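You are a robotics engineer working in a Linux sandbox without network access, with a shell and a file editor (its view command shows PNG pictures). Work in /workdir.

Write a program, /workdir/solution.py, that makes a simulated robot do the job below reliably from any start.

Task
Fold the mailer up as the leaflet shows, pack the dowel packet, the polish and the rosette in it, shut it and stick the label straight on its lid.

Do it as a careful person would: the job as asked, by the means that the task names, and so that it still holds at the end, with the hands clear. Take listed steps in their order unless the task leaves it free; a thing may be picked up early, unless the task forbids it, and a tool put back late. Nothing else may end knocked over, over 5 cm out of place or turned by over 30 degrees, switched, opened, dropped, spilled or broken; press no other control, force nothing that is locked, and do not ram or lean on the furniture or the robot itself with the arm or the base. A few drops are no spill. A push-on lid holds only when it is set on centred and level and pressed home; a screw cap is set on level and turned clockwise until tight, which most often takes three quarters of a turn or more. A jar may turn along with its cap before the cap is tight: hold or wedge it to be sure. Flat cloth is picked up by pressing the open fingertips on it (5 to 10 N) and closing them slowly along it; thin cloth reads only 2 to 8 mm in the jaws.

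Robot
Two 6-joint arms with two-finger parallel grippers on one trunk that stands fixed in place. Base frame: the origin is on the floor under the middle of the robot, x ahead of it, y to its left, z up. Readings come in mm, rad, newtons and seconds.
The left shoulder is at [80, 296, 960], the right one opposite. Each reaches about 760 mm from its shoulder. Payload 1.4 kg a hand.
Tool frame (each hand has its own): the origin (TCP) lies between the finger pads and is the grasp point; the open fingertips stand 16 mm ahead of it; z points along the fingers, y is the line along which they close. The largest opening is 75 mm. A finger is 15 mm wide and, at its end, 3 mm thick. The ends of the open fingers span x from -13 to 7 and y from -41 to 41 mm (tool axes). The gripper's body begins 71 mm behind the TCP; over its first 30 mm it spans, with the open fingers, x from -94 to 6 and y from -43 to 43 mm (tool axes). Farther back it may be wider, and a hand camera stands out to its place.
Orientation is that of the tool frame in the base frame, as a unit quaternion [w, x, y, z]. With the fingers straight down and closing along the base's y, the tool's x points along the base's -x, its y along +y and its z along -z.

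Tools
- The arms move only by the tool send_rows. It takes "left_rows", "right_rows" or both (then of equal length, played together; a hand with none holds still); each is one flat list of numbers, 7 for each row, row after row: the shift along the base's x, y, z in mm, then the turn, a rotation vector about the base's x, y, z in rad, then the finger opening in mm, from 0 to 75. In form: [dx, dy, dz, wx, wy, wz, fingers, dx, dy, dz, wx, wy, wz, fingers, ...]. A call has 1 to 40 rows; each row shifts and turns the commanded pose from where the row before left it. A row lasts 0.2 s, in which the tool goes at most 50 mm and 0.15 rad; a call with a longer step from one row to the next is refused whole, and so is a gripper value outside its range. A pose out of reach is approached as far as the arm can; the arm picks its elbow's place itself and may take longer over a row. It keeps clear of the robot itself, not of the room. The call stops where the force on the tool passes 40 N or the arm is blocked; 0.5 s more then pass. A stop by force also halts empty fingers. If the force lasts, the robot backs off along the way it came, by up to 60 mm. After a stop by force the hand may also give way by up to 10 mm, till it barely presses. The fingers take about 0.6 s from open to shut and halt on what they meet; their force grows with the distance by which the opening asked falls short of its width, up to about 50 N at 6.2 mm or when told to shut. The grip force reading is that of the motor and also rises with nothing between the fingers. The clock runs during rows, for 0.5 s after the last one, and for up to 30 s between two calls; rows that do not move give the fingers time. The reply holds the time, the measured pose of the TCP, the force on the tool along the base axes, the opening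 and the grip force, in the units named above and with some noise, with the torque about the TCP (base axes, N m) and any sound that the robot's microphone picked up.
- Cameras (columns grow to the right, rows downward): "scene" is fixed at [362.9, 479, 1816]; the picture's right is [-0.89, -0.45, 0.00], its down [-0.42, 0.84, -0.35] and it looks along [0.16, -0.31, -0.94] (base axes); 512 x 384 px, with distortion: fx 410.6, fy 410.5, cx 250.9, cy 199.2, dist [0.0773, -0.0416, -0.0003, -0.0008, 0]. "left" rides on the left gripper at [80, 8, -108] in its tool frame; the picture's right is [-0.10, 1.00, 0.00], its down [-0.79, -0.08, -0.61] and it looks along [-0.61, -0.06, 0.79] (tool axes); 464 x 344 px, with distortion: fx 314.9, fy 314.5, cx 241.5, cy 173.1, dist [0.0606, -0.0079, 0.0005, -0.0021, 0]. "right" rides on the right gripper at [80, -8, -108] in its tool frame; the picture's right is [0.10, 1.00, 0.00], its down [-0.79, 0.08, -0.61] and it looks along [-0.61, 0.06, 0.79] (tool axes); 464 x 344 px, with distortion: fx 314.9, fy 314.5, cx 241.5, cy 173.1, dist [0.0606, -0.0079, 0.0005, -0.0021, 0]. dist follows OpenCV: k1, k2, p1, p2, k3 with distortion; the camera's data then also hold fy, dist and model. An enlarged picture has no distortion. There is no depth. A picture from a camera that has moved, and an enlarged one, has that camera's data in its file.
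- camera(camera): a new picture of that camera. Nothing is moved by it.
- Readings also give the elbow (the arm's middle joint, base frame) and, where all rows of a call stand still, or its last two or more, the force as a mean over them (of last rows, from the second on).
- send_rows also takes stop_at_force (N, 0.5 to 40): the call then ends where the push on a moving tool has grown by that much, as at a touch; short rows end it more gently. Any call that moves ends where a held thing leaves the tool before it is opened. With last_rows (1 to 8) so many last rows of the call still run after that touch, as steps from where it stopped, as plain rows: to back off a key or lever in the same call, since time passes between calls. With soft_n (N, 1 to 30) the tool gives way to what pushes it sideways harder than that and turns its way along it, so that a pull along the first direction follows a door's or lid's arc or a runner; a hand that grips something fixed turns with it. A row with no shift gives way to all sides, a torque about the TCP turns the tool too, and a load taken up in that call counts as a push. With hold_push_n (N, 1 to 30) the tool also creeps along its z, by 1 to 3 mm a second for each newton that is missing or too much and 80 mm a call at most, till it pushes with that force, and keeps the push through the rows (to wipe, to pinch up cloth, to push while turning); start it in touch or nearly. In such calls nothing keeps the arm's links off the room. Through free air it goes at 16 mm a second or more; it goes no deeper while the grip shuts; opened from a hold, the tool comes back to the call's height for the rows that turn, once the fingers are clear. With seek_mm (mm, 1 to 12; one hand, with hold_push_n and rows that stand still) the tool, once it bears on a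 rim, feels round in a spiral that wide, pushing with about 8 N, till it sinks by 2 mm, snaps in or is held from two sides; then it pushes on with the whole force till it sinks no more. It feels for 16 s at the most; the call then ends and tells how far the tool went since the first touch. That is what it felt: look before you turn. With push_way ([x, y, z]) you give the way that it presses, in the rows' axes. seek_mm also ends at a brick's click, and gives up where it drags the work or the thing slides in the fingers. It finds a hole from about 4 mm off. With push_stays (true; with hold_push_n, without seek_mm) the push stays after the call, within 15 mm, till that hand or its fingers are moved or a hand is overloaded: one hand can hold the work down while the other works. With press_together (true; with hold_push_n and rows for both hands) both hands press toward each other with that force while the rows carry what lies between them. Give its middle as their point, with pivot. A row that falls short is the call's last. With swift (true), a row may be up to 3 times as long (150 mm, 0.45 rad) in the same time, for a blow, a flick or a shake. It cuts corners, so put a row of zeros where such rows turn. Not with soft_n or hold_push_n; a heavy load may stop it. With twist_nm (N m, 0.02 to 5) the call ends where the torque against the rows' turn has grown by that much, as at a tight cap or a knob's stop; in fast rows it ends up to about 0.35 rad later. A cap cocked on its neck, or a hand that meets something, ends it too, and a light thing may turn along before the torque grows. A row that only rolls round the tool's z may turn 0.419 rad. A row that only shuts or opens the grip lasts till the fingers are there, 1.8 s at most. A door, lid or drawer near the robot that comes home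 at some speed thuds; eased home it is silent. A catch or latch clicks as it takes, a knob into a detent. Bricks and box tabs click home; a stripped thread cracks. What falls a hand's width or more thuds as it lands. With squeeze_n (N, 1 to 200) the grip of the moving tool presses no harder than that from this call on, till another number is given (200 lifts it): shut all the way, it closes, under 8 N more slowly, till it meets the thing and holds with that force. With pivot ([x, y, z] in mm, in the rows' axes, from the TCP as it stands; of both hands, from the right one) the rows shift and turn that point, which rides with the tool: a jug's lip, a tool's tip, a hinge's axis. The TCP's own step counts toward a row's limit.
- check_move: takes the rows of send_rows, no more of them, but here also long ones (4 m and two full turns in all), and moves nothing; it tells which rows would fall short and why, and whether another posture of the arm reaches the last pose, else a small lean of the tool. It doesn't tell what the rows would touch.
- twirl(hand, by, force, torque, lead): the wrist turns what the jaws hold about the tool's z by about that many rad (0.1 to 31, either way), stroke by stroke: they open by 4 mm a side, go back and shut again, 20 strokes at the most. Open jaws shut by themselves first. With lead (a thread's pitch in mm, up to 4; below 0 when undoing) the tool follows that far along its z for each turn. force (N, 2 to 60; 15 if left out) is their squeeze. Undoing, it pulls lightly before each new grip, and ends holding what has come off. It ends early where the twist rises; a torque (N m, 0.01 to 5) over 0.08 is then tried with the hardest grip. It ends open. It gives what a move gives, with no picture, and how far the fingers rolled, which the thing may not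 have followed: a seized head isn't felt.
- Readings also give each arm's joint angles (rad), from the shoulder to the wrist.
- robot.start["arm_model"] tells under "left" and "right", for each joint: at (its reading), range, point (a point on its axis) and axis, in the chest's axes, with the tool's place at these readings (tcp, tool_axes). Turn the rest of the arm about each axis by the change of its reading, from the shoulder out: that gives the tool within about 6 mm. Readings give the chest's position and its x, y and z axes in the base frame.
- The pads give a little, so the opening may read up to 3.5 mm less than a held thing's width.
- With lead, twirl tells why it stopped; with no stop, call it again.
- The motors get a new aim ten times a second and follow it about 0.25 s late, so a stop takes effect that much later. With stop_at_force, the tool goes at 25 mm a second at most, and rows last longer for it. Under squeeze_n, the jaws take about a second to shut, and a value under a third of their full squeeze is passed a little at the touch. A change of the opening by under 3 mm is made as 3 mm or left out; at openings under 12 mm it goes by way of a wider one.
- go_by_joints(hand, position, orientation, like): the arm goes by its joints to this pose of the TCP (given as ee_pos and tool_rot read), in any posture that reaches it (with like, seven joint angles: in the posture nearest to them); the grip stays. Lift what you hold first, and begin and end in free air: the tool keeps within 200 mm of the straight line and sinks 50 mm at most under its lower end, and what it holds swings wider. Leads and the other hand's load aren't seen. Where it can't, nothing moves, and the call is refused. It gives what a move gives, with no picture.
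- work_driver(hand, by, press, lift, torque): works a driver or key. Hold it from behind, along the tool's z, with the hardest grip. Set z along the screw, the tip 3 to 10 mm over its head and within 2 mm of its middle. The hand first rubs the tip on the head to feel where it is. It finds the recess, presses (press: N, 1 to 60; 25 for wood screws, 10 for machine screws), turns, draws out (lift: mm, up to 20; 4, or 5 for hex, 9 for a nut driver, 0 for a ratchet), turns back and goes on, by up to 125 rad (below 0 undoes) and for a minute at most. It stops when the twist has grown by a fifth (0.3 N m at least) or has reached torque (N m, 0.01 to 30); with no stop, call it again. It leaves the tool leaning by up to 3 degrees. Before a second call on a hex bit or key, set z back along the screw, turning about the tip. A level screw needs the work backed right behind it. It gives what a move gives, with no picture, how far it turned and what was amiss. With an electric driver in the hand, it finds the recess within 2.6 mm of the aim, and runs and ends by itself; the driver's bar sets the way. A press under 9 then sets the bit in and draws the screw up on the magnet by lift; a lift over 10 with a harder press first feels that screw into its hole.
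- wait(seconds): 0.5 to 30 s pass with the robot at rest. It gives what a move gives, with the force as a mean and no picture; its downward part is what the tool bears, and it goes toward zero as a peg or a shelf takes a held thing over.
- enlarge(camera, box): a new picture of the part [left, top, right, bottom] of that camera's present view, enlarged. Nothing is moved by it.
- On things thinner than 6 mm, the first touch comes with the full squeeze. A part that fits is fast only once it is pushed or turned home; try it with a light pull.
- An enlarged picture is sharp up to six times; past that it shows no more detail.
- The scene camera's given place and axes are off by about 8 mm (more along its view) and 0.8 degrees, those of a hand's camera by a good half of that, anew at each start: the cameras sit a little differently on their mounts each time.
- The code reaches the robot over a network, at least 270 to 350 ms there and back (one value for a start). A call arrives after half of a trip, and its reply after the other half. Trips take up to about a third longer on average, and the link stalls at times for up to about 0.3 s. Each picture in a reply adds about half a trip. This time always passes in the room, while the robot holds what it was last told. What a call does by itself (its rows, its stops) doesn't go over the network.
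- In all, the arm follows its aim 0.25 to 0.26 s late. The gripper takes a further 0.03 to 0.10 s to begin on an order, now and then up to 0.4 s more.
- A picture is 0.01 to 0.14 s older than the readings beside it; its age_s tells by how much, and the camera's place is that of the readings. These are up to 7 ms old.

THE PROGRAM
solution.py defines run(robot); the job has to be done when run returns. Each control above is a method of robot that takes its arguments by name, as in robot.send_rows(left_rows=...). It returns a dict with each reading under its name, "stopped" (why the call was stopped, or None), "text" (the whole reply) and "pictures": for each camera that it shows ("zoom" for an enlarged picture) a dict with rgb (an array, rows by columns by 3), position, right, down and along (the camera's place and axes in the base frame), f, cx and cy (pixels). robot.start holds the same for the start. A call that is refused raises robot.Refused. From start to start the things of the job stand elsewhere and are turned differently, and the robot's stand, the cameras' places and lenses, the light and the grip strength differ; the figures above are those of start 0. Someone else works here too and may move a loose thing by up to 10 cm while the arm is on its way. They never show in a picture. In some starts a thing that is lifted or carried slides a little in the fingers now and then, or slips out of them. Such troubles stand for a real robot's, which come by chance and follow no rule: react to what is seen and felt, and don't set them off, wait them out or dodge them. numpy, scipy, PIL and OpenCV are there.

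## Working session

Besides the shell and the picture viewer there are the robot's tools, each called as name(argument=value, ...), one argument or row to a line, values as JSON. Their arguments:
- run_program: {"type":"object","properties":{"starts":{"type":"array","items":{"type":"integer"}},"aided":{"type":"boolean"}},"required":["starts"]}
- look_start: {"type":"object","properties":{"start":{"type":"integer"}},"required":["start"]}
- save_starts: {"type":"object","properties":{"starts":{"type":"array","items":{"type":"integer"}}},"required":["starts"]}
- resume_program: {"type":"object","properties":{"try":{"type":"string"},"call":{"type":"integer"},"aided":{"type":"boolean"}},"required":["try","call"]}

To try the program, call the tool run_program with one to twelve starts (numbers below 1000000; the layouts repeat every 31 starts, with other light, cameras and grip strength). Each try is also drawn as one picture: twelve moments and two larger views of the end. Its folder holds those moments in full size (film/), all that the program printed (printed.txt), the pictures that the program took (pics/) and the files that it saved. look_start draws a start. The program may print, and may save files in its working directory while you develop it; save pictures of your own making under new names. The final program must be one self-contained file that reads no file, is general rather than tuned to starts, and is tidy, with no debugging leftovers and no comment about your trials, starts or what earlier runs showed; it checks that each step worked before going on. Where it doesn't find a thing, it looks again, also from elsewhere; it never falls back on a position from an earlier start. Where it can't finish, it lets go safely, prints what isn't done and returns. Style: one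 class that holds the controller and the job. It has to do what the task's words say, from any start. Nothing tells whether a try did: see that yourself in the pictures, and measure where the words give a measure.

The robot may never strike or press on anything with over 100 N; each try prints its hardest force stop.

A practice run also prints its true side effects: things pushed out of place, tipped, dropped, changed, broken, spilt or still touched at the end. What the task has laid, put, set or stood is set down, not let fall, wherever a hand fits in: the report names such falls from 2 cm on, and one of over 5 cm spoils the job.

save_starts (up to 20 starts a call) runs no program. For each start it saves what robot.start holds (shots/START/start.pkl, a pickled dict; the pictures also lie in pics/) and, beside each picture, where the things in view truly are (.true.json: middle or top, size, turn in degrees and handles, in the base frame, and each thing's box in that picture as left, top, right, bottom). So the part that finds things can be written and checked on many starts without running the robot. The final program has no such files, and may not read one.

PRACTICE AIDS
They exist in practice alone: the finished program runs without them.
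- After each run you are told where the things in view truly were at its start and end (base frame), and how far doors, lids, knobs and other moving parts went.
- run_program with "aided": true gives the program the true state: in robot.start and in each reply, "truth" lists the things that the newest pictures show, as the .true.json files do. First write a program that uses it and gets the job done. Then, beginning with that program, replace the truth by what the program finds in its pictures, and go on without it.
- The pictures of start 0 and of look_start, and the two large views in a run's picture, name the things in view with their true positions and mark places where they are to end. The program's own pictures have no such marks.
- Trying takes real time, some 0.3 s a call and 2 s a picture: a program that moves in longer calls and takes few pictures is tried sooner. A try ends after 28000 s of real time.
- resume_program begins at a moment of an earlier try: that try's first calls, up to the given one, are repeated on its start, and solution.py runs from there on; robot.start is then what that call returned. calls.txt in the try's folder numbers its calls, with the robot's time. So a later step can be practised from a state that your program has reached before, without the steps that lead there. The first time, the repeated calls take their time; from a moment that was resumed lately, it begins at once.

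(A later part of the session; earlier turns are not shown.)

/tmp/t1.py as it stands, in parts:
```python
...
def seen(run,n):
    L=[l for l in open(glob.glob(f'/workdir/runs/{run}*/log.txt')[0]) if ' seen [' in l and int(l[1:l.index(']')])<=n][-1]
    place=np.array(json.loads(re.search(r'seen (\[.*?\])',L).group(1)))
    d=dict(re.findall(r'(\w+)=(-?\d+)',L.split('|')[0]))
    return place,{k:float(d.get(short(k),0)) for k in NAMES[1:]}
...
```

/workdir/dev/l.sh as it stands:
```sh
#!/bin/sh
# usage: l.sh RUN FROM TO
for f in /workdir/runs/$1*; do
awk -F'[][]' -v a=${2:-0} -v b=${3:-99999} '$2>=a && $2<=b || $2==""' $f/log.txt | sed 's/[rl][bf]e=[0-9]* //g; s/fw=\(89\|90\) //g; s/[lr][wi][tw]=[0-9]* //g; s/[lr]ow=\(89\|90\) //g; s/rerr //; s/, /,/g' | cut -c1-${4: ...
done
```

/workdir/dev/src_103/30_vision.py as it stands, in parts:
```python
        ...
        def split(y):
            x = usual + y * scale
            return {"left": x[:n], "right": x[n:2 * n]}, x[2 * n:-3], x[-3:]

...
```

View /workdir/runs/103_start63/film.png

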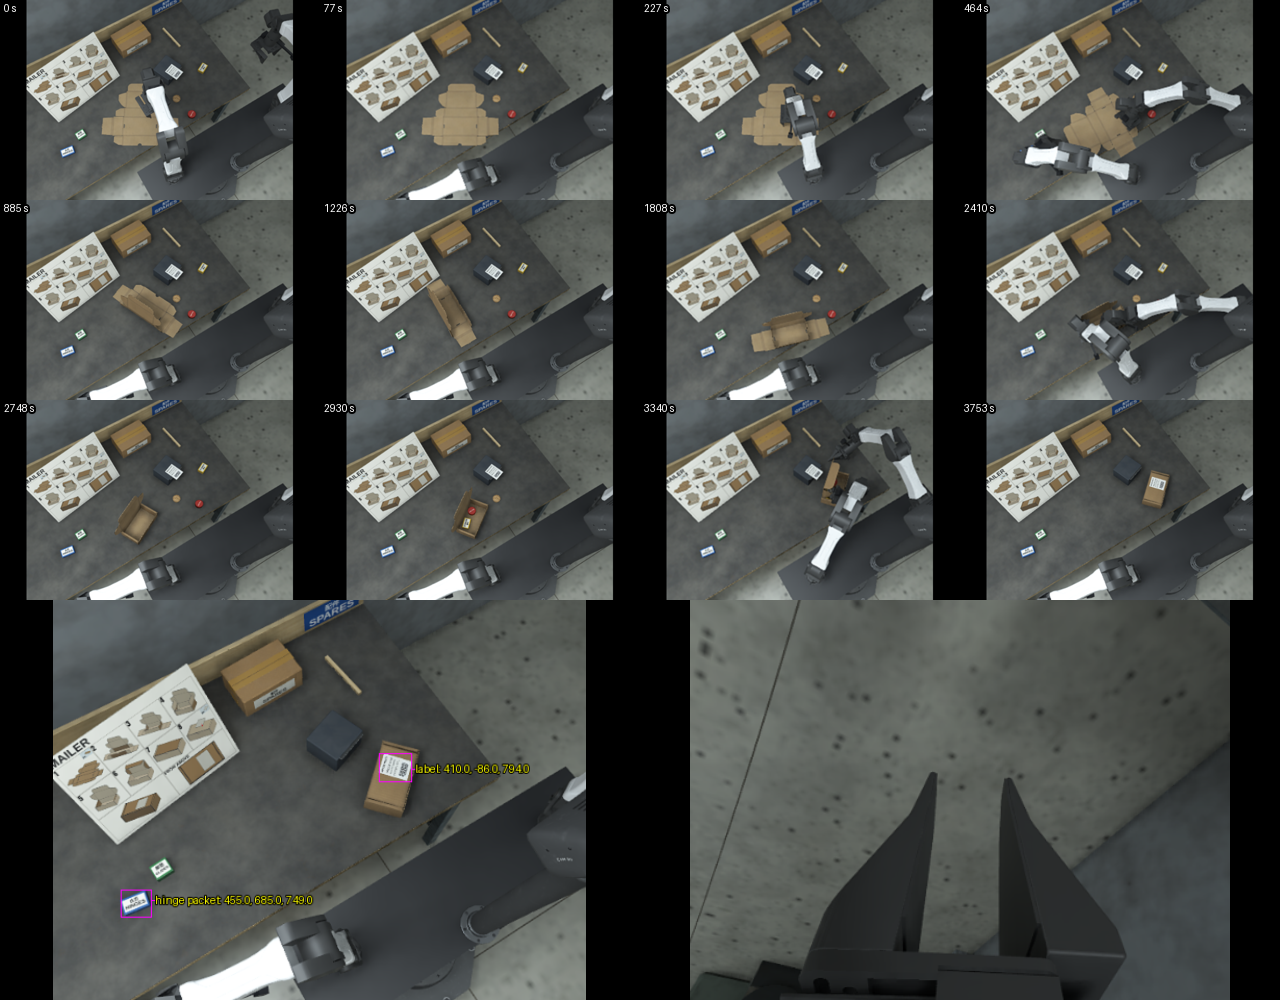

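```bash
cd /workdir/dev; cat k.sh; ./k.sh 103_start70 150 226 250; echo; ./k.sh 103_start69 190 366 250
```

```text
#!/bin/sh
# short log: k.sh RUN FROM TO [width]
./l.sh $1 ${2:-0} ${3:-99999} ${4:-150} | grep -v "unmoved\|MARK done\|extra \[\| spy \| refine \| match \|^ \| touch \| loaded \| hold [lr] \| slid \| rubbed \| best \|Traceback\|^$\| plan \| dab "
[150] seen [445.5,135.9,-239.2] fw=19 bw=31 l=7 | true  (([455.0,145.0,743.0],121.0),([458.0,147.0,741.0],121.0)) 0.2
[150] MARK relocated t 499.7
[150] fold raise the back wall 5.9
[174] peek rbe=-13 bw=142 l=18 low=0 lbe=-13 | in ([466.0,151.0,743.0],125.0)
[179] seen [456.6,142.0,-235.6] fw=19 bw=83 l=10 | true (([466.0,151.0,743.0],124.0),([470.0,153.0,742.0],124.0)) 0.9
[179] MARK raise the back wall t 581.6
[179] fold raise the front wall None
[180] target [471.6,157.0,-93.1] 75.4 ('left',17,[367.0,157.0,-116.0],[-15.0,53.0,185.0])
[196] seen [360.2,155.7,-115.5] fw=19 bw=80 l=10 | true fw=17 low=0 (([376.0,165.0,743.0],-115.0),([372.0,167.0,741.0],-115.0)) 0.5
[196] target [471.6,157.0,-93.1] 75.4 ('left',3,[375.0,156.0,-101.0],[0.0,61.0,185.0])
[208] seen [365.9,157.0,-100.6] fw=20 bw=78 l=10 | true fw=17 low=0 (([382.0,167.0,743.0],-101.0),([378.0,168.0,741.0],-101.0)) 0.9
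[208] target [471.6,157.0,-93.1] 75.4 ('left',8,[471.0,157.0,-86.0],[28.0,67.0,185.0])
[223] seen [456.9,154.6,-85.1] fw=19 bw=75 l=10 | true  (([474.0,166.0,743.0],-85.0),([470.0,166.0,741.0],-85.0)) 0.9
[223] MARK relocated t 759.9
[223] fold raise the front wall None
[224] FAILURE there is no place at which the hands reach the mailer ['fold_tray','fold_once','relocate']
[225] seen [457.0,154.5,-85.1] fw=19 bw=75 l=10 | true  (([474.0,166.0,743.0],-85.0),([470.0,166.0,741.0],-85.0)) 0.9
[225] fold raise the front wall None
[226] FAILURE there is no place at which the hands reach the mailer ['fold_tray','fold_once','relocate']
job.Failure: there is no place at which the hands reach the mailer

[191] peek fw=6 bw=145 lbe=-20 l=24 t=-5 | in ([330.0,247.0,743.0],-168.0)
[196] seen [339.8,255.2,-167.5] fw=11 bw=90 l=3 lbe=-12 rbe=-11 | true fw=6 row=-1 rwt=-1 riw=-1 l=11 t=-5 (([330.0,247.0,743.0],-168.0),([329.0,251.0,742.0],-168.0)) 1.3
[196] MARK raise the back wall t 644.7
[196] fold raise the front wall None
[197] FAILURE there is no place at which the hands reach the mailer ['fold_tray','fold_once','relocate']
[198] seen [339.9,255.1,-167.5] fw=11 bw=90 l=3 lbe=-12 rbe=-12 | true fw=6 row=-1 rwt=-1 riw=-1 l=11 t=-5 (([330.0,247.0,743.0],-168.0),([329.0,251.0,742.0],-168.0)) 0.1
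[198] fold raise the front wall None
[199] target [504.9,240.1,-25.0] 42.0 ('left',14,[400.0,255.0,-70.0],[0.0,45.0,186.0])
[211] seen [392.7,251.7,-70.3] fw=8 bw=89 l=3 lbe=-11 rbe=-11 | true fw=6 lbe=-6 l=11 t=-6 (([386.0,249.0,743.0],-70.0),([382.0,247.0,741.0],-70.0)) 0.2
[211] target [504.9,240.1,-25.0] 42.0 ('left',8,[498.0,237.0,-25.0],[15.0,48.0,186.0])
[224] seen [502.0,233.8,-25.4] fw=8 bw=87 l=3 lbe=-12 rbe=-11 | true lbe=-6 l=11 t=-6 (([493.0,233.0,743.0],-26.0),([491.0,230.0,741.0],-26.0)) 0.9
[224] MARK relocated t 820.4
[224] fold raise the front wall 10.3
[241] STOPPED stopped in row 6 (right hand): the arm was blocked (hand on something outside); the commanded pose is now the measured one
[243] peek fw=16 bw=81 lbe=-6 l=11 | in ([495.0,234.0,743.0],-25.0)
[251] seen [503.5,234.8,-25.0] fw=8 bw=87 l=3 lbe=-12 rbe=-11 | true fw=7 row=0 bw=81 l=11 t=-6 (([495.0,234.0,743.0],-25.0),([493.0,231.0,742.0],-25.0)) 3.9
[251] MARK raise the front wall t 902.4
[251] fold raise the front wall 9.8
[268] STOPPED stopped in row 5 (right hand): the arm was blocked (hand on something outside); the commanded pose is now the measured one
[271] STOPPED stopped in row 5 (right hand): the arm was blocked (hand on something outside); the commanded pose is now the measured one
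[282] seen [509.3,240.9,-22.3] fw=10 bw=86 l=3 lbe=-11 rbe=-11 | true fw=9 row=0 bw=80 l=11 t=-6 (([500.0,240.0,743.0],-22.0),([499.0,237.0,742.0],-22.0)) 3.4
[282] MARK raise the front wall t 1002.8
[282] fold raise the front wall 6.9
[300] STOPPED stopped in row 6 (right hand): the arm was blocked (hand on something outside); the commanded pose is now the measured one
[302] peek fw=17 bw=80 lbe=-6 l=11 | in ([501.0,241.0,743.0],-22.0)
[309] seen [510.2,241.4,-22.0] fw=11 bw=86 l=3 lbe=-12 rbe=-10 | true fw=10 row=0 bw=80 l=11 t=-6 (([501.0,241.0,743.0],-22.0),([499.0,237.0,742.0],-22.0)) 6.1
[309] MARK raise the front wall t 1093.1
[309] fold raise the front wall 5.8
[327] STOPPED stopped in row 5 (right hand): the arm was blocked (hand on something outside); the commanded pose is now the measured one
[329] STOPPED stopped in row 7 (right hand): the arm was blocked (hand on something outside); the commanded pose is now the measured one
[335] seen [513.7,245.3,-20.0] fw=28 bw=86 l=3 lbe=-12 rbe=-10 | true lbe=-6 l=11 t=-6 (([505.0,245.0,743.0],-20.0),([503.0,241.0,741.0],-20.0)) 1.2
[335] MARK raise the front wall t 1179.4
[335] fold raise the front wall -1.2
[356] STOPPED stopped in row 6 (right hand): the arm was blocked; the commanded pose is now the measured one
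[358] peek fw=52 bw=80 low=0 lbe=-6 l=11 | in ([509.0,252.0,743.0],-17.0)
[364] seen [518.2,252.9,-17.0] fw=35 bw=88 lbe=-13 rbe=-10 | true lbe=-6 l=11 t=-6 (([509.0,252.0,743.0],-17.0),([508.0,249.0,742.0],-17.0)) 0.6
[364] MARK raise the front wall t 1260.8
[364] fold raise the front wall 0.8
TimeoutError: tries raise the front wall
```

```bash
cd /workdir/dev; cat src/50_plan.py
```

```text
    # ---------------------------------------------------------------- planning

    def lay_out(self, angles, creases, script, choices, *holds):
        """All ways to work on some creases, one for each (drawback, settings), and all holds for the other hand.

        Ways in which the fingers come near card that these creases do not carry count as worse."""
        ways = [script(*settings) for _, *settings in choices]
        cards = [card_points({**angles, **s["folds"]}) for s in ways[0]]
        work = {key: np.array([[s[key] for s in way] for way in ways], float) for key in ("tip", "R", "opening", "force")}
        gap, carried = np.full(len(ways), 7.0), np.any([RIDES[name] for name in creases], 0)[SOURCE]
        for i, card in enumerate(cards):
            card = cKDTree(card[~carried & (card[:, 2] > 2 * CARD)])
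            gap = np.minimum(gap, finger_gap(card, *(work[key][:, i] for key in ("tip", "R", "opening"))))
        cost = [choice[0] for choice in choices] + (7 - gap) ** 2
        return dict(work, settings=choices, ways=ways, cards=[cKDTree(card) for card in cards], hands=dict.fromkeys(SIDES, True),
                    cost=cost - max(cost.min() - 5, 0), holds=holds and self.clear_of(holds, cards), unheld=0, weight=1, gap=gap)

    @staticmethod
    def presses(areas, height=CARD, count=12000):
        """Ways to press on one of some areas, each given by its x and y limits and its drawback; and their level."""
        rng = np.random.default_rng(1)
        opening = rng.choice((0.0, 36.0, 62.0), count)
        angles = rng.uniform((0, -58, -180), (360, 58, 180), (count, 3))
        angles[opening > 0, 2] = 0
        Rs = Rotation.from_euler("ZYZ", angles, degrees=True).as_matrix() @ DOWN
        area, half = np.array(areas, float)[rng.integers(len(areas), size=count)], np.abs(Rs[:, :2, 1].T * opening / 2).T
        low, high = np.sort(area[:, :4].reshape(-1, 2, 2)).transpose(2, 0, 1) + [half, -half]
        tips = np.c_[low + rng.random((count, 2)) * (high - low), height + sole(Rs)]
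        holds = dict(tip=np.stack([tips, tips + 10 * Z - 35 * Rs[..., 2]], 1), R=np.stack([Rs, Rs], 1),
                     opening=np.c_[opening, opening], cost=np.abs(angles[:, 1]) / 15 + area[:, 4] + 2 * (opening == 0),
                     pressed=np.ones(count))
        return {key: value[(high >= low).all(1)] for key, value in holds.items()}, height + 6

    @staticmethod
    def clamps(sides=(), front=False, lid=None):
        """Ways to hold finished walls, or a lid with this frame by an edge, between the jaws; and their level."""
        if lid:
            found = [(lid[0] @ vec(s * 66, y, CARD / 2) + lid[1], -85 * R[:, 2], R, abs(slope - 35) / 10 + (165 - y) / 10)
                     for s, y, slope, flip in product((1, -1), (145, 155, 165), range(15, 60, 10), (1, -1))
                     for R in [lid[0] @ tool_axes(vec(-s * cos(slope), -sin(slope), 0), flip * Z)] if R[2, 0] > 0 or y < 150]
        else:
            spots = [(vec(SIDES[side] * 89.7, y, 42), X) for side, y in product(sides, range(-30, 13, 6))]
            spots += [(vec(s * x, -51.6, 42), Y) for x in range(22, 65, 7) for s in (1, -1) if front]
            found = [(tip + up * Z, (28 - up) * Z - 40 * R[:, 2] * [1, 1, 0] if front else 25 * (Z - R[:, 2]), R,
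                      abs(lean) / 20 + (up if front else 5))
                     for (tip, across), up, lean, flip in product(spots, (0, 4) if front else (0,), range(-60, 61, 5), (1, -1))
                     for R in [pusher(across, 0, lean, flip)]]
        tips, backs, Rs, costs = (np.array(part) for part in zip(*found))
        return dict(tip=np.stack([tips, tips + backs], 1), R=np.stack([Rs, Rs], 1), opening=np.full((len(tips), 2), CLAMP),
                    cost=costs, pressed=0 * costs), 300 if lid else 60

    @staticmethod
    def props(count=12000):
        """Ways to stand the shut fingers against the back wall, so that they nudge the mailer ahead; and their level."""
        x, z, *angles = np.random.default_rng(1).uniform((-45, 30, -60, -65, -180), (45, 48, 10, 65, 180), (count, 5)).T
        Rs = Rotation.from_euler("XYZ", np.transpose(angles), degrees=True).as_matrix() @ DOWN
        corner = sole(turn(X, 90) @ Rs)
        tips = np.c_[x, 50 + corner, z]
        return dict(tip=np.stack([tips, tips + 14 * Y - 35 * Rs[..., 2]], 1), R=np.stack([Rs, Rs], 1),
                    opening=np.zeros((count, 2)), cost=np.abs(x) / 8 + corner / 4, pressed=np.zeros(count)), 58

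    @staticmethod
    def clear_of(kinds, cards):
        """Those of some kinds of holds that keep clear of the card as it moves, and of all of it above their level."""
        swept, clear = cKDTree(np.unique(np.concatenate(cards).round(), axis=0)), []
        moving = [card[np.abs(card - cards[0]).max(1) > 1] for card in cards]
        for holds, level in kinds:
            local = HAND[:, :3] + np.multiply.outer(holds["opening"][:, 0] / 2, HAND[:, 3])[..., None] * Y
            balls = holds["tip"][:, :, None] + (local @ holds["R"][:, 0].transpose(0, 2, 1))[:, None]
            gap = swept.query(balls, distance_upper_bound=80)[0] - CARD / 2 + TOUCH[:len(HAND)] - HAND[:, 4]
            avoided = cKDTree(np.concatenate(moving + [cards[0][cards[0][:, 2] > level]]))
            fingers = avoided.query(balls[:, :, :22], distance_upper_bound=40)[0] - HAND[:22, 4]
            k = np.flatnonzero((gap.min((1, 2)) > 4) & (fingers.min((1, 2)) > 5))[:1400]
            if holds["opening"][0, 0] == CLAMP:
                k = k[finger_gap(cKDTree(cards[0]), holds["tip"][k, 0], holds["R"][k, 0], CLAMP) > 5]
            clear.append({key: value[k] for key, value in holds.items()})
        holds = {key: np.concatenate([holds[key] for holds in clear]) for key in clear[0]}
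        return dict(holds, foot=holds["tip"][:, 0], cards=[swept, swept])

    def footing(self, options, M, origin):
        """How far inside the table's edge each option bears on the table."""
        if "foot" not in options:
            return np.full(M.shape[:-2] + (len(options["tip"]),), np.inf)
        return origin[..., :1] + M[..., 0, :] @ options["foot"].T - self.edge - 8

    def rate(self, hand, options, place, allowed=True):
        """The options that this hand can do at a place: their numbers, their room to spare and the arm's balls."""
        M, origin = box_frame(place)
        q, slack = self.solve(hand, origin + options["tip"] @ M.T, M @ options["R"])
        footing = self.footing(options, M, origin)
        k = np.flatnonzero((slack.min(1) > 0.07) & (footing > 3) & allowed)
        balls, spare = self.balls(hand, q[k], options["opening"][k]), np.minimum(80 * slack[k].min(1), footing[k])
        for i, card in enumerate(options["cards"]):
            spare = np.minimum(spare, self.gaps(balls[:, i], card, place, touch=TOUCH).min(1))
        return k[spare > 3], spare[spare > 3], balls[spare > 3]

    def choose(self, work, place):
        """The best hand, way and hold for a piece of work at a place, or None."""
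        holds, best, (M, origin) = work["holds"], dict(score=-np.inf), box_frame(place)
        for hand, allowed in work["hands"].items():
            k, spare, balls = self.rate(hand, work, place, allowed)
            if len(k) and holds:
                j, free, others = self.rate(OTHER[hand], holds, place)
                if not len(j):
                    continue
                first = np.argsort(holds["cost"][j] - np.minimum(free, 15))[:300]
                j, free, others = j[first], free[first], others[first]
                q = self.solve(OTHER[hand], origin + holds["tip"][j, 0] @ M.T, M @ holds["R"][j, 0])[0]
                give, hardest = self.pressing(OTHER[hand], q)
            merits = np.minimum(spare, 15) - work["cost"][k]
            for i in np.argsort(-merits)[:12]:
                plan = dict(settings=work["settings"][k[i]], hand=hand, way=work["ways"][k[i]], score=merits[i])
                if merits[i] <= best["score"]:
                    break
                if not holds:
                    best = plan
                    continue
                path = balls[i, work["unheld"]:]
                apart = np.minimum(gaps_between(others[:, 0], path).min(1) - 6, free)
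                pressed = holds["pressed"][j]
                press = pressed * needed_press(holds["tip"][j, 0], holds["opening"][j, 0], work["tip"][k[i]], work["force"][k[i]])
                force = pressed * np.minimum(np.clip(1.7 * press, 15, 22), hardest)
                scores = merits[i] + np.minimum(apart, 15) - 15 - holds["cost"][j] - np.maximum(press - 0.55 * force, 0)
                scores[(apart < 3) | (press > 1.1 * force)] = -np.inf
                for n in np.argsort(-scores)[:8]:
                    if scores[n] <= best["score"]:
                        break
                    hold = [stop(tip, holds["R"][j[n], 0], holds["opening"][j[n], 0]) for tip in holds["tip"][j[n]]]
                    # The robot keeps the arms clear of itself as they are commanded, not as they stand.
                    sunk = self.balls(OTHER[hand], q[n] + force[n] * give[n], 0.0)
                    if np.minimum(self.clearance(sunk) - RADII, gaps_between(sunk, path))[22:UPPER_ARM].min() > 0:
                        best = dict(plan, hold=hold, press=force[n], score=scores[n])
        return best if "way" in best else None

    def pressing(self, hand, q):
        """For many postures: how far the joints give for each newton that the tips press down, and the most they can press."""
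        tips = self.balls(hand, q[:, None] + 1e-3 * np.eye(7, 6), 0.0)[:, :, 0]
        J = 1e3 * (tips[:, :6] - tips[:, 6:])
        give = -J[..., 2] / STIFFNESS
        return give, (MOST_LAG - 24) / np.linalg.norm((give[..., None] * J).sum(1), axis=1)

    def handles(self):
        """Grips by which the mailer can be slid: a wall between the jaws, a finger in a slot or, once it is shut, a push."""
        angles, front = self.angles, self.angles["front wall"]
        if angles["lid"] + angles["back wall"] > 165:
            return [stop(22 * Z - push * (100.2, 58.6, 0), pusher(cross(push, Z), tilt, lean, flip), 60, force=push)
                    for push, (tilt, lean, flip) in
                    product((X, -X, Y, -Y), ((0, 0, 1), (25, 0, 1), (-25, 0, 1), (0, 40, 1), (0, 40, -1)))]
        tilts = [0] * int(front > 60) + [90 - front] * int(35 < front < 70)
        fronts = [stop(placed(angles, "front wall", vec(x, -95, CARD / 2)) + 8 * R[:, 2], R, CLAMP)
                  for tilt, flip, (x, lean) in product(tilts, (-1, 1), ((-30, 0), (30, 25), (-30, -25), (30, 45), (-30, -45)))
                  for R in [pusher(Y, tilt, lean, flip)]]
        slope = sum(angles[name] for name in ("back wall", "lid", "tuck"))
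        tucks = [stop(placed(angles, "tuck", vec(-lean / 2, 236, CARD / 2)), pusher(Y, slope - 90, lean, flip), 48)
                 for lean, flip in product((0, 30, -30, 55, -55), (-1, 1))
                 if 55 < slope < 135 and not any(locked(angles, side) for side in SIDES)]
        sides = [stop(vec(s * 89.7, y, z), pusher(X, 0, lean, flip), CLAMP) for (y, z, lean, flip), (side, s) in
                 product(((-14, 40, 40, -1), (-27, 40, 25, -1), (-12, 46, 25, 1), (0, 46, 30, 1)), SIDES.items())
                 if locked(angles, side)]
        slots = [stop((s * np.mean(SLOT[:2]) * X + flip * 31 * R[:, 1]) * [1, 1, 0] + sole(R, 60) * Z, R, 60, force=-(1.5 + way / 2) * Z)
                 for (way, tilt), flip, (side, s) in product(((-1, 9), (-1, 22), (1, 20)), (-1, 1), SIDES.items())
                 for R in [pusher(way * s * X, tilt, 0, flip)] if not locked(angles, side)]
        card = card_points(pushed_back(angles))
        raised = cKDTree(np.r_[card[card[:, 2] > 2 * CARD], [1e3 * Z]])
        return [grip for grip in fronts + sides + tucks + slots
                if (raised.query(grip["tip"] + HAND[22:, :3] @ grip["R"].T)[0] > HAND[22:, 4] + 6).all()
                and finger_gap(raised, grip["tip"], grip["R"], grip["opening"]) > 5]

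    def routes(self):
        """All places to which the mailer can be slid, what that costs, and a function that gives the legs there."""
        axes = [self.place[i] + step * np.arange(np.floor((low - self.place[i]) / step), (high - self.place[i]) / step + 1)
                for i, (low, high, step) in enumerate([(self.edge - 20, 580, 15), (-130, 440, 15)])]
        axes.append(self.place[2] + 7.5 * np.arange(48))
        cells = np.stack(np.meshgrid(*axes, indexing="ij"), -1)
        shape, cells = cells.shape[:3], cells.reshape(-1, 3)
        start = np.abs(cells - self.place).sum(1).argmin()
        Ms, origins = Rotation.from_euler("z", cells[:, 2:], degrees=True).as_matrix(), cells * [1, 1, 0] + TABLE * Z

        card = card_points(self.angles)
        balance = Ms[:, 0] @ card.mean(0) + origins[:, 0] - self.edge
        clearance = np.minimum(balance - 20, 30)
        rim = np.concatenate([PANELS[name]["rim"] @ R.T + t for name, (R, t) in panel_frames(self.angles).items()])
        for point in rim[np.unique(np.round(rim / 20), axis=0, return_index=True)[1]]:
            clearance = np.minimum(clearance, self.clearance(Ms @ point + origins, STAND[1 + (point[2] < 25)]) - 3)
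        valid = np.flatnonzero(clearance >= min(10, clearance[start] - 2))

        def within_reach(hand, grip, some):
            tips, Rs = origins[some] + Ms[some] @ grip["tip"], Ms[some] @ grip["R"]
            q, slack = self.solve(hand, tips, Rs)
            slack = np.minimum(slack, self.solve(hand, tips - 45 * Rs[..., 2], Rs)[1])
            k = (slack > 0.13) & (tips[:, 0] > self.edge + 45) if grip["force"][2] else slack > 0.08
            balls, some = self.balls(hand, q[k], grip["opening"]), some[k]
            wrist = (balls[:, len(HAND):][:, :3] - origins[some, None]) @ Ms[some]
            return some[(self.gaps(balls, touch=TOUCH).min(1) > 5) & (tree.query(wrist, distance_upper_bound=52)[0] > 52).all(1)]

        tree, edges, grips = cKDTree(card_points(pushed_back(self.angles))), [], self.handles()
        modes = [(hand, grips[i]) for i in self.rng.permutation(len(grips)) for hand in sorted(SIDES.keys() - self.carried)]
        modes = sorted(modes, key=lambda mode: -len(within_reach(*mode, np.array([start]))))[:28]
        if not modes:
            raise Failure("the mailer offers no hold by which to slide it")
        size, number = len(cells), np.arange(len(cells)).reshape(shape)
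        for m, (hand, grip) in enumerate(modes, 1):
            here, push = within_reach(hand, grip, valid), Ms[start] @ grip["force"]
            usable, taking = np.isin(number.ravel(), here), 300 - 200 * push[2] + grip["tip"][2] / 2 + 60 * grip["R"][2, 2]
            edges += [(here, here + m * size, np.full(len(here), taking)), (here + m * size, here, np.ones(len(here)))]
            for step in product((-1, 0, 1), repeat=3):
                if not any(step) or push[:2].any() and (step[2] or unit(vec(*step)) @ -push < 0.92):
                    continue
                there = np.roll(number, step, (0, 1, 2)).ravel()[here]
                ok = usable[there] & (np.abs(cells[there] - cells[here])[:, :2].max(1) < 16)
                weight = np.linalg.norm(np.multiply(step, (15, 15, 20))) * (1 + (30 - clearance[there[ok]]) / 10)
                edges.append((here[ok] + m * size, there[ok] + m * size, weight))
        a, b, weight = (np.concatenate(part) for part in zip(*edges))
        cost, previous = dijkstra(csr_matrix((weight, (a, b)), ((len(modes) + 1) * size,) * 2), indices=start,
                                  return_predecessors=True)
        k = np.flatnonzero(np.isfinite(cost[:size]) & (clearance > 14) & (balance > 50))

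        def first_leg(i):
            nodes = [k[i]]
            if k[i] == start:
                return None
            while nodes[0] != start:
                nodes.insert(0, previous[nodes[0]])
            nodes = np.array(nodes[1:])
            end = np.flatnonzero(nodes < size)[0]
            path = cells[nodes[:end] % size]
            path[:, 2] = np.unwrap(path[:, 2], period=360)
            return *modes[nodes[0] // size - 1], path

        return cells[k], cost[k] + 15 * (30 - clearance[k]), first_leg

    def merit(self, works, place, least):
        """How well a place suits the first piece of work and those that follow, as long as that can come to enough."""
        total, weights = 0, [work["weight"] * (1 if n else 3) for n, work in enumerate(works)]
        for n, work in enumerate(works):
            plan = total + 14 * sum(weights[n:]) > least and self.choose(work, place)
            worth = 10 + min(plan["score"], 8) / 2 + min(plan["score"], 0) if plan else -np.inf
            if n and worth < 1:
                break
            total += weights[n] * worth
        return total

    def best_place(self, works, places, costs):
        """The place that suits the first piece of work and as many of the next as can be, or None."""
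        def reach(hand, options, allowed=True):
            few = np.flatnonzero(np.broadcast_to(allowed, len(options["tip"])))
            few = few[((np.arange(41 * (len(few) > 0)) + self.rng.random()) / 41 * len(few)).astype(int)]
            total, footing = 0, self.footing({key: options[key][few] for key in {"tip", "foot"} & set(options)}, Ms[going], origins[going])
            for n, firm in zip(few, footing.T > 8):
                tips = origins[going, None] + options["tip"][n, 1::3] @ Ms[going].swapaxes(1, 2)
                Rs = Ms[going, None] @ options["R"][n, 1::3]
                free = firm & (self.clearance(tips - 100 * Rs[..., 2]) > 50).all(1)
                total += np.clip(free * self.solve(hand, tips, Rs)[1].min(1) - 0.05, 0, 0.2)
            return total

        pool = self.rng.permutation(len(places))[:2500]
        Ms = Rotation.from_euler("z", places[pool, 2:], degrees=True).as_matrix()
        origins, ease, going = places[pool] * [1, 1, 0] + TABLE * Z, -costs[pool] / 1500, np.ones(len(pool), bool)
        for work in works:
            best = np.zeros(len(pool))
            for hand, allowed in work["hands"].items():
                held = 2 * reach(OTHER[hand], work["holds"]) if work["holds"] else 2
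                best[going] = np.maximum(best[going], np.minimum(reach(hand, work, allowed), held))
            going &= best > 0
            ease += work["weight"] * going * (2 + np.minimum(best, 2) / 2)
        tried, best, enough = [], (-np.inf, None), 9 * (2 * works[0]["weight"] + sum(work["weight"] for work in works))
        for i in pool[np.argsort(-ease)]:
            if len(tried) >= (40 if best[0] > enough else 120):
                break
            if tried and distance(np.array(tried), places[i]).min() < 30:
                continue
            tried.append(places[i])
            total = self.merit(works, places[i], best[0] + costs[i] / 150) - costs[i] / 150
            for miss in ((7, 7, 4), (-7, 7, -4), (7, -7, -4), (-7, -7, 4)):
                total -= 5 * (total > best[0] and not self.choose(works[0], places[i] + miss))
            if total > best[0]:
                best = total, places[i]
        self.note("best", best[0], len(works), len(tried))
        return best[1]
```

```bash
cd /workdir/dev; cat > /tmp/f1.py <<'E'
import glob,re,sys
for d in sorted(glob.glob('/workdir/runs/10[23]_start*')):
    L=open(d+'/log.txt').read().split('\n');o=[];last=None
    for l in L:
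        if ' peek ' in l: last=l
        if ' seen ' in l and '| true' in l: seen=l
        if 'MARK' in l and any(k in l for k in('tip up','back wall t','front wall t')) and 'upright' not in l:
            a,b=seen.split('| true');g=lambda s,k:(re.findall(r'\b'+k+r'=(-?\d+)',s) or ['?'])[0]
            nm=''.join(w[0] for w in l.split('MARK ')[1].split(' t ')[0].split() if w!='the')
            o.append(f"{nm}[pk {g(last or '','fw')}/{g(last or '','bw')}] f{g(a,'fw')}/{g(b,'fw')}"+(f" b{g(a,'bw')}" if nm=='tub' else ''));last=None
    print(d.split('/')[-1].replace('start',''),' '.join(o))
E
python3 /tmp/f1.py; ./l.sh 103_start69 112 140 200 | grep -v "refine\|unmoved\|match"
```

```text
102_36 tub[pk 44/11] f16/? b? pubw[pk 16/67] f16/? rbw[pk 16/142] f17/? rfw[pk 136/82] f80/?
102_37 tub[pk 55/12] f25/20 b? pubw[pk 20/66] f25/? rbw[pk 19/142] f23/? rfw[pk 141/83] f82/?
102_51 tub[pk 54/13] f17/? b? pubw[pk 16/67] f21/? rbw[pk 20/141] f25/? rfw[pk 141/82] f83/?
102_53 tub[pk 51/16] f20/19 b4 pubw[pk 19/61] f21/? rbw[pk 19/143] f23/? rfw[pk 40/83] f25/26 rfw[pk 49/83] f28/? rfw[pk 48/83] f28/? rfw[pk 47/83] f28/? rfw[pk 47/83] f28/?
102_54 tub[pk 55/27] f25/? b10 pubw[pk 22/63] f27/22 rbw[pk 22/147] f25/22 rfw[pk 52/80] f33/? rfw[pk 147/80] f86/?
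102_59 tub[pk 55/20] f23/20 b4 pubw[pk 20/71] f23/? rbw[pk 20/143] f23/? rfw[pk 145/83] f86/?
102_61 tub[pk 45/15] f20/? b? pubw[pk 17/65] f22/17 rbw[pk 17/143] f21/17 rfw[pk 38/77] f26/? rfw[pk 34/77] f26/? rfw[pk 32/77] f26/? rfw[pk 37/77] f26/? rfw[pk 33/77] f26/?
102_65 tub[pk 4/5] f9/? b3 pubw[pk 6/65] f11/6 rbw[pk 6/143] f9/6 rfw[pk 10/75] f10/10 rfw[pk 11/75] f11/10 rfw[pk 13/75] f11/10 rfw[pk 14/75] f10/10 rfw[pk 60/75] f37/?
102_66 tub[pk 49/12] f18/? b? pubw[pk 17/66] f18/17 rbw[pk 17/141] f18/17 rfw[pk 145/74] f84/?
102_69 tub[pk 29/39] f12/? b16 pubw[pk 9/67] f14/9 rbw[pk 9/146] f13/9 rfw[pk 137/84] f80/?
102_71 tub[pk 58/11] f22/? b? pubw[pk 22/65] f23/? rbw[pk 22/143] f23/? rfw[pk 144/83] f83/83
102_74 tub[pk 56/11] f22/? b? pubw[pk 20/68] f27/? rbw[pk 21/143] f25/? rfw[pk 143/84] f85/?
103_53 tub[pk 54/11] f21/? b? pubw[pk 21/61] f22/? rbw[pk 21/142] f23/? rfw[pk 143/83] f85/?
103_54 tub[pk 56/28] f29/? b8 pubw[pk 22/65] f26/22 rbw[pk ?/144] f25/? rbw[pk 22/147] f25/? rfw[pk 137/84] f81/78
103_59 tub[pk 45/21] f28/17 b? pubw[pk 17/67] f33/17 rbw[pk ?/?] f18/? rfw[pk 53/84] f33/? rfw[pk 143/83] f87/?
103_61 tub[pk 47/17] f22/? b? pubw[pk 16/63] f22/16 rbw[pk 16/143] f21/16 rfw[pk 142/82] f84/?
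103_63 tub[pk 57/19] f26/? b? pubw[pk 21/73] f26/? rbw[pk 21/144] f24/21 rfw[pk 54/83] f37/? rfw[pk 69/82] f56/? rfw[pk 140/82] f84/?
103_66 tub[pk 46/12] f16/? b? pubw[pk 16/65] f16/16 rbw[pk 16/142] f16/16
103_69 tub[pk 28/37] f9/? b11 pubw[pk 6/67] f11/6 rbw[pk 6/145] f11/6 rfw[pk 16/81] f8/7 rfw[pk ?/?] f10/9 rfw[pk 17/80] f11/10 rfw[pk ?/?] f28/? rfw[pk 52/80] f35/?
103_70 tub[pk 47/16] f17/? b2 pubw[pk 16/70] f18/? rbw[pk ?/142] f19/?
103_75 tub[pk 55/14] f22/? b? pubw[pk 20/68] f24/? rbw[pk 20/142] f23/? rfw[pk 54/72] f32/? rfw[pk 148/72] f88/?
103_76 tub[pk 55/14] f26/? b? pubw[pk 20/72] f23/? rbw[pk 20/142] f23/? rfw[pk 145/78] f86/84
103_77 tub[pk 56/13] f23/? b? pubw[pk 22/69] f23/? rbw[pk 22/143] f23/? rfw[pk 49/82] f28/? rfw[pk 149/82] f89/?
103_80 tub[pk 56/13] f24/? b? pubw[pk 22/63] f28/22 rbw[pk 22/144] f26/22 rfw[pk 50/83] f31/? rfw[pk 67/82] f57/? rfw[pk 143/82] f82/?
[113] seen [344.7,240.7,-160.8] l=10 | true row=0 bw=4 l=7 t=0 (([334.0,232.0,745.0],-161.0),([333.0,236.0,744.0],-161.0)) 4.1
[113] MARK lift the lid t 384.9
[113] fold tip up the blank 12.6
[113] plan right (1.5,30,(45,45),-15,1) 12.6 [-40.2,-88.5,4.6] [-0.0,0.2,-1.0] [1.0,0.2,0.0] 36.0 15.0
[118] hold l tipM [-31.5,-92.4,-1.9] err [8.7,-3.9,-6.5] 2.3 F [0.1,-0.4,12.5] g 35.9
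[123] [0,10,0,0,0] plan [ 0. -0.  0.] extra [0. 0. 0.] r tipM [30.6,239.5,5.6] err [0.6,-0.3,-2.7] 0.4 F [-1.6,-0.1,-1.1] g 0.0
[124] [1,15,5,7,7] plan [ 0.  -0.1  0.2] extra [0.2 0.4 0.6] r tipM [28.2,225.3,74.7] err [-1.8,1.9,-0.8] 0.6 F [0.4,0.8,-1.0] g 0.0
[125] [1,20,9,17,17] plan [ 0.  -0.4  0.3] extra [0.4 0.1 0.7] r tipM [28.6,188.5,141.7] err [-1.4,3.0,1.6] 0.5 F [-0.5,-0.0,-0.4] g 0.0
[126] [1,20,9,28,28] plan [ 0.  -0.4  0.3] extra [ 0.2 -0.7  0.2] r tipM [31.0,150.6,177.1] err [1.0,-0.9,-2.2] 0.4 F [-0.0,-0.1,-2.3] g 0.0
[127] [1,20,9,39,39] plan [ 0.  -0.5  0.2] extra [ 0.3 -0.3  0.6] r tipM [31.1,113.0,214.6] err [1.1,1.3,-1.7] 0.4 F [2.2,2.1,-0.9] g 0.0
[128] [1,20,9,51,51] plan [ 0.  -0.5  0.1] extra [ 0.1 -0.6  0.7] r tipM [30.0,64.0,246.3] err [0.0,1.0,0.5] 0.4 F [3.3,2.9,-0.6] g 0.0
[129] [1,20,9,64,64] plan [ 0.  -0.5 -0. ] extra [ 0.  -0.8  0.5] r tipM [29.0,6.0,267.8] err [-1.0,-1.1,2.9] 0.8 F [1.7,3.6,-1.7] g 0.0
[130] [1,20,9,64,64] plan [ 0.  -0.5 -0. ] extra [ 0.1 -0.7  0.3] r tipM [28.5,4.7,273.0] err [-1.5,-2.3,8.1] 1.6 F [-0.6,1.1,0.2] g 0.0
[131] peek fw=28 bw=37 l=25 t=2 | in ([328.0,247.0,789.0],-161.0)
[134] MARK done t 456.9
[139] seen [343.8,243.0,-164.0] fw=9 bw=11 l=12 | true row=-1 rwt=-1 riw=-1 bw=12 l=9 t=1 (([334.0,234.0,743.0],-164.0),([333.0,238.0,742.0],-164.0)) 1.3
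[139] MARK tip up the blank t 473.8
[139] fold pull up the back wall 11.3
[139] plan right (3.2,-7.5,42,28,-15,1) 11.3 [-16.5,-7.3,3.9] [0.1,0.0,-1.0] [0.2,-1.0,-0.0] 36.0 15.0
  File "/workdir/dev/wrap.py",line 88,in go_on
    s.persist(step);s.mark('STEP '+name)
    ~~~~~~~~~^^^^^^
  File "/workdir/dev/job.py",line 2811,in persist
    if not step():
           ~~~~^^
  File "/workdir/dev/job.py",line 2673,in fold_tray
    return self.fold_once(self.next_folds)
           ~~~~~~~~~~~~~~^^^^^^^^^^^^^^^^^
  File "/workdir/dev/job.py",line 2659,in fold_once
    self.begin(name)
    ~~~~~~~~~~^^^^^^
  File "/workdir/dev/wrap.py",line 97,in begin
                                          ^^^^^^^^^^^^^^^^^^^^^^^^^^^^^^^^^
TimeoutError: tries raise the front wall
```

```bash
cd /workdir/dev; for d in ../runs/10[23]_start*; do echo -n "${d##*/} "; awk '/fold tip up/{f=1} f&&/ plan (left|right)/{p=$0} f&&/ hold [lr] /{h=$0} f&&/ peek /{print p; print h; print $0; exit}' $d/log.txt | sed 's/, /,/g' | awk 'NR==1{printf "%s %s %s o%s F%s ", $3,$(NF-4),$(NF-3),$(NF-1),$NF} NR==2{printf "at %s ", $5} NR==3{print $0}' | sed 's/\[[0-9]*\] peek//; s/| in.*,\([0-9.]*\)\].*/z\1/' | cut -c1-170; done; grep -n -A16 "^def needed_press" src/10_head.py
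```

```text
102_start36 left [-36.6,-86.0,4.9] [-0.0,0.3,-1.0] o36.0 F15.0 at [-39.8,-90.3,0.3]  l=30 t=2 lw=0 bw=11 fw=44 z803.0
102_start37 left [-53.5,-78.9,5.9] [0.3,0.3,-0.9] o36.0 F15.0 at [-59.7,-81.3,0.5]  fw=55 lfe=0 bw=12 low=1 l=36 t=2 z789.0
102_start51 left [-36.2,-78.9,4.2] [-0.1,0.1,-1.0] o36.0 F15.0 at [-37.4,-78.3,-0.1]  rfe=0 fw=54 lfe=0 bw=13 low=0 lwt=0 lbe=0 lw=0 l=31 t=1 z789.0
102_start53 right [48.5,-88.5,4.7] [-0.0,0.2,-1.0] o62.0 F15.0 at [51.6,-90.7,1.6]  t=2 bw=16 l=29 rfe=0 fw=51 z793.0
102_start54 right [41.4,-85.2,5.1] [-0.1,0.3,-1.0] o36.0 F15.0 at [42.4,-85.0,2.6]  fw=55 bw=27 l=14 t=2 z789.0
102_start59 left [-65.3,-79.4,6.8] [0.3,0.4,-0.8] o36.0 F14.5 at [-70.4,-85.9,2.1]  fw=55 lfe=0 low=0 bw=20 l=26 t=2 z789.0
102_start61 right [-40.2,-88.5,4.6] [-0.0,0.2,-1.0] o36.0 F15.0 at [-35.1,-88.7,0.2]  fw=45 lfe=0 bw=15 rw=0 l=26 t=1 z797.0
102_start65 right [-40.2,-88.5,4.6] [-0.0,0.2,-1.0] o36.0 F15.0 at [-33.5,-90.6,2.7]  fw=4 row=0 rwt=0 lfe=0 bw=5 low=0 lwt=0 lbe=0 liw=0 z747.0
102_start66 right [-40.2,-88.5,4.6] [-0.0,0.2,-1.0] o36.0 F15.0 at [-33.7,-89.7,2.2]  fw=49 lfe=0 bw=12 l=33 t=1 z795.0
102_start69 right [-40.2,-88.5,4.6] [-0.0,0.2,-1.0] o36.0 F15.0 at [-32.8,-93.8,-2.7]  fw=29 bw=39 lfe=0 l=21 t=2 z790.0
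102_start71 left [-53.5,-78.9,5.9] [0.3,0.3,-0.9] o36.0 F15.0 at [-60.3,-81.3,1.6]  fw=58 lfe=0 bw=11 low=1 l=28 t=2 z790.0
102_start74 left [-42.6,-81.6,5.6] [0.2,0.3,-0.9] o36.0 F15.0 at [-48.0,-84.7,0.0]  fw=56 bw=11 lfe=0 low=0 l=34 t=1 z789.0
103_start53 right [48.5,-88.5,4.7] [-0.0,0.2,-1.0] o62.0 F15.0 at [49.7,-87.7,1.8]  rw=0 t=2 bw=11 l=30 rfe=0 fw=54 z792.0
103_start54 right [28.8,-79.0,5.1] [0.2,0.2,-1.0] o36.0 F15.0 at [28.7,-82.1,3.4]  row=0 fw=56 bw=28 l=9 t=2 z789.0
103_start59 right [-40.2,-88.5,4.6] [-0.0,0.2,-1.0] o36.0 F15.0 at [-35.0,-90.5,-2.9]  fw=45 bw=21 l=14 t=1 z800.0
103_start61 right [-40.2,-88.5,4.6] [-0.0,0.2,-1.0] o36.0 F15.0 at [-33.7,-91.1,-1.0]  fw=47 lfe=0 bw=17 l=23 t=1 z799.0
103_start63 left [-51.6,-81.0,5.9] [-0.1,0.4,-0.9] o62.0 F15.0 at [-49.5,-86.6,1.0]  fw=57 bw=19 l=24 low=0 lfe=0 t=2 z790.0
103_start66 right [-40.2,-88.5,4.6] [-0.0,0.2,-1.0] o36.0 F15.0 at [-35.9,-89.8,2.3]  fw=46 lfe=0 bw=12 lwt=0 liw=0 l=33 t=2 z797.0
103_start69 right [-40.2,-88.5,4.6] [-0.0,0.2,-1.0] o36.0 F15.0 at [-31.5,-92.4,-1.9]  fw=28 bw=37 lfe=0 lwt=0 l=25 t=2 z789.0
103_start70 right [-40.2,-88.5,4.6] [-0.0,0.2,-1.0] o36.0 F15.0 at [-36.6,-91.6,0.3]  bw=16 l=19 fw=47 t=2 lfe=0 z800.0
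103_start75 left [-51.7,-78.9,5.7] [0.1,0.4,-0.9] o62.0 F15.0 at [-55.5,-83.4,1.1]  fw=55 lfe=0 low=0 bw=14 l=28 t=1 z789.0
103_start76 left [-32.9,-81.1,5.9] [0.2,0.3,-0.9] o36.0 F15.0 at [-35.9,-86.5,-1.7]  rfe=0 fw=55 bw=14 low=0 l=30 t=1 z789.0
103_start77 left [-51.7,-78.9,5.7] [0.1,0.4,-0.9] o62.0 F15.0 at [-55.1,-83.8,-0.2]  l=31 bw=13 t=1 fw=56 lfe=0 low=1 z789.0
103_start80 right [30.2,-78.8,4.6] [-0.2,0.2,-1.0] o36.0 F15.0 at [33.3,-77.2,2.4]  fw=56 bw=13 l=26 t=2 z789.0
395:def needed_press(holds, openings, tips, forces):
396-    """How hard each of some points must be held down, for the mailer neither to slide nor to tip under these pushes.
397-
398-    The nearer a point is to a corner of its panel, the more easily the mailer turns round it."""
399-    radius = 0.8 * ((93.2, 51.6) - np.abs(holds[:, :2])).max(1) + openings / 4 + 3
400-    twist = np.abs(cross(tips - holds[:, None], forces)[..., 2]) / np.maximum(radius, 1)[:, None]
401-    press = (forces[:, 2] + (np.linalg.norm(forces[:, :2], axis=1) + twist) / 0.55).max(1)
402-    for way, edge in ((X, 93.2), (-X, 93.2), (Y, 51.6), (-Y, 51.6)):
403-        tipping = (forces[:, 2] * (edge - tips @ way) + forces @ way * tips[:, 2]).max()
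404-        lever = edge - holds @ way
405-        hinged = tipping + forces[:, 2].max() * 60 * (lever < -53) - 65
406-        press = np.maximum(press, np.where(lever > 0, (tipping - 50) / np.maximum(lever, 1), hinged))
407-    return press
408-
409-
410-def side_wall(side, outer, bend):
411-    """A side wall's three angles, from the first and the sum of the other two."""
```

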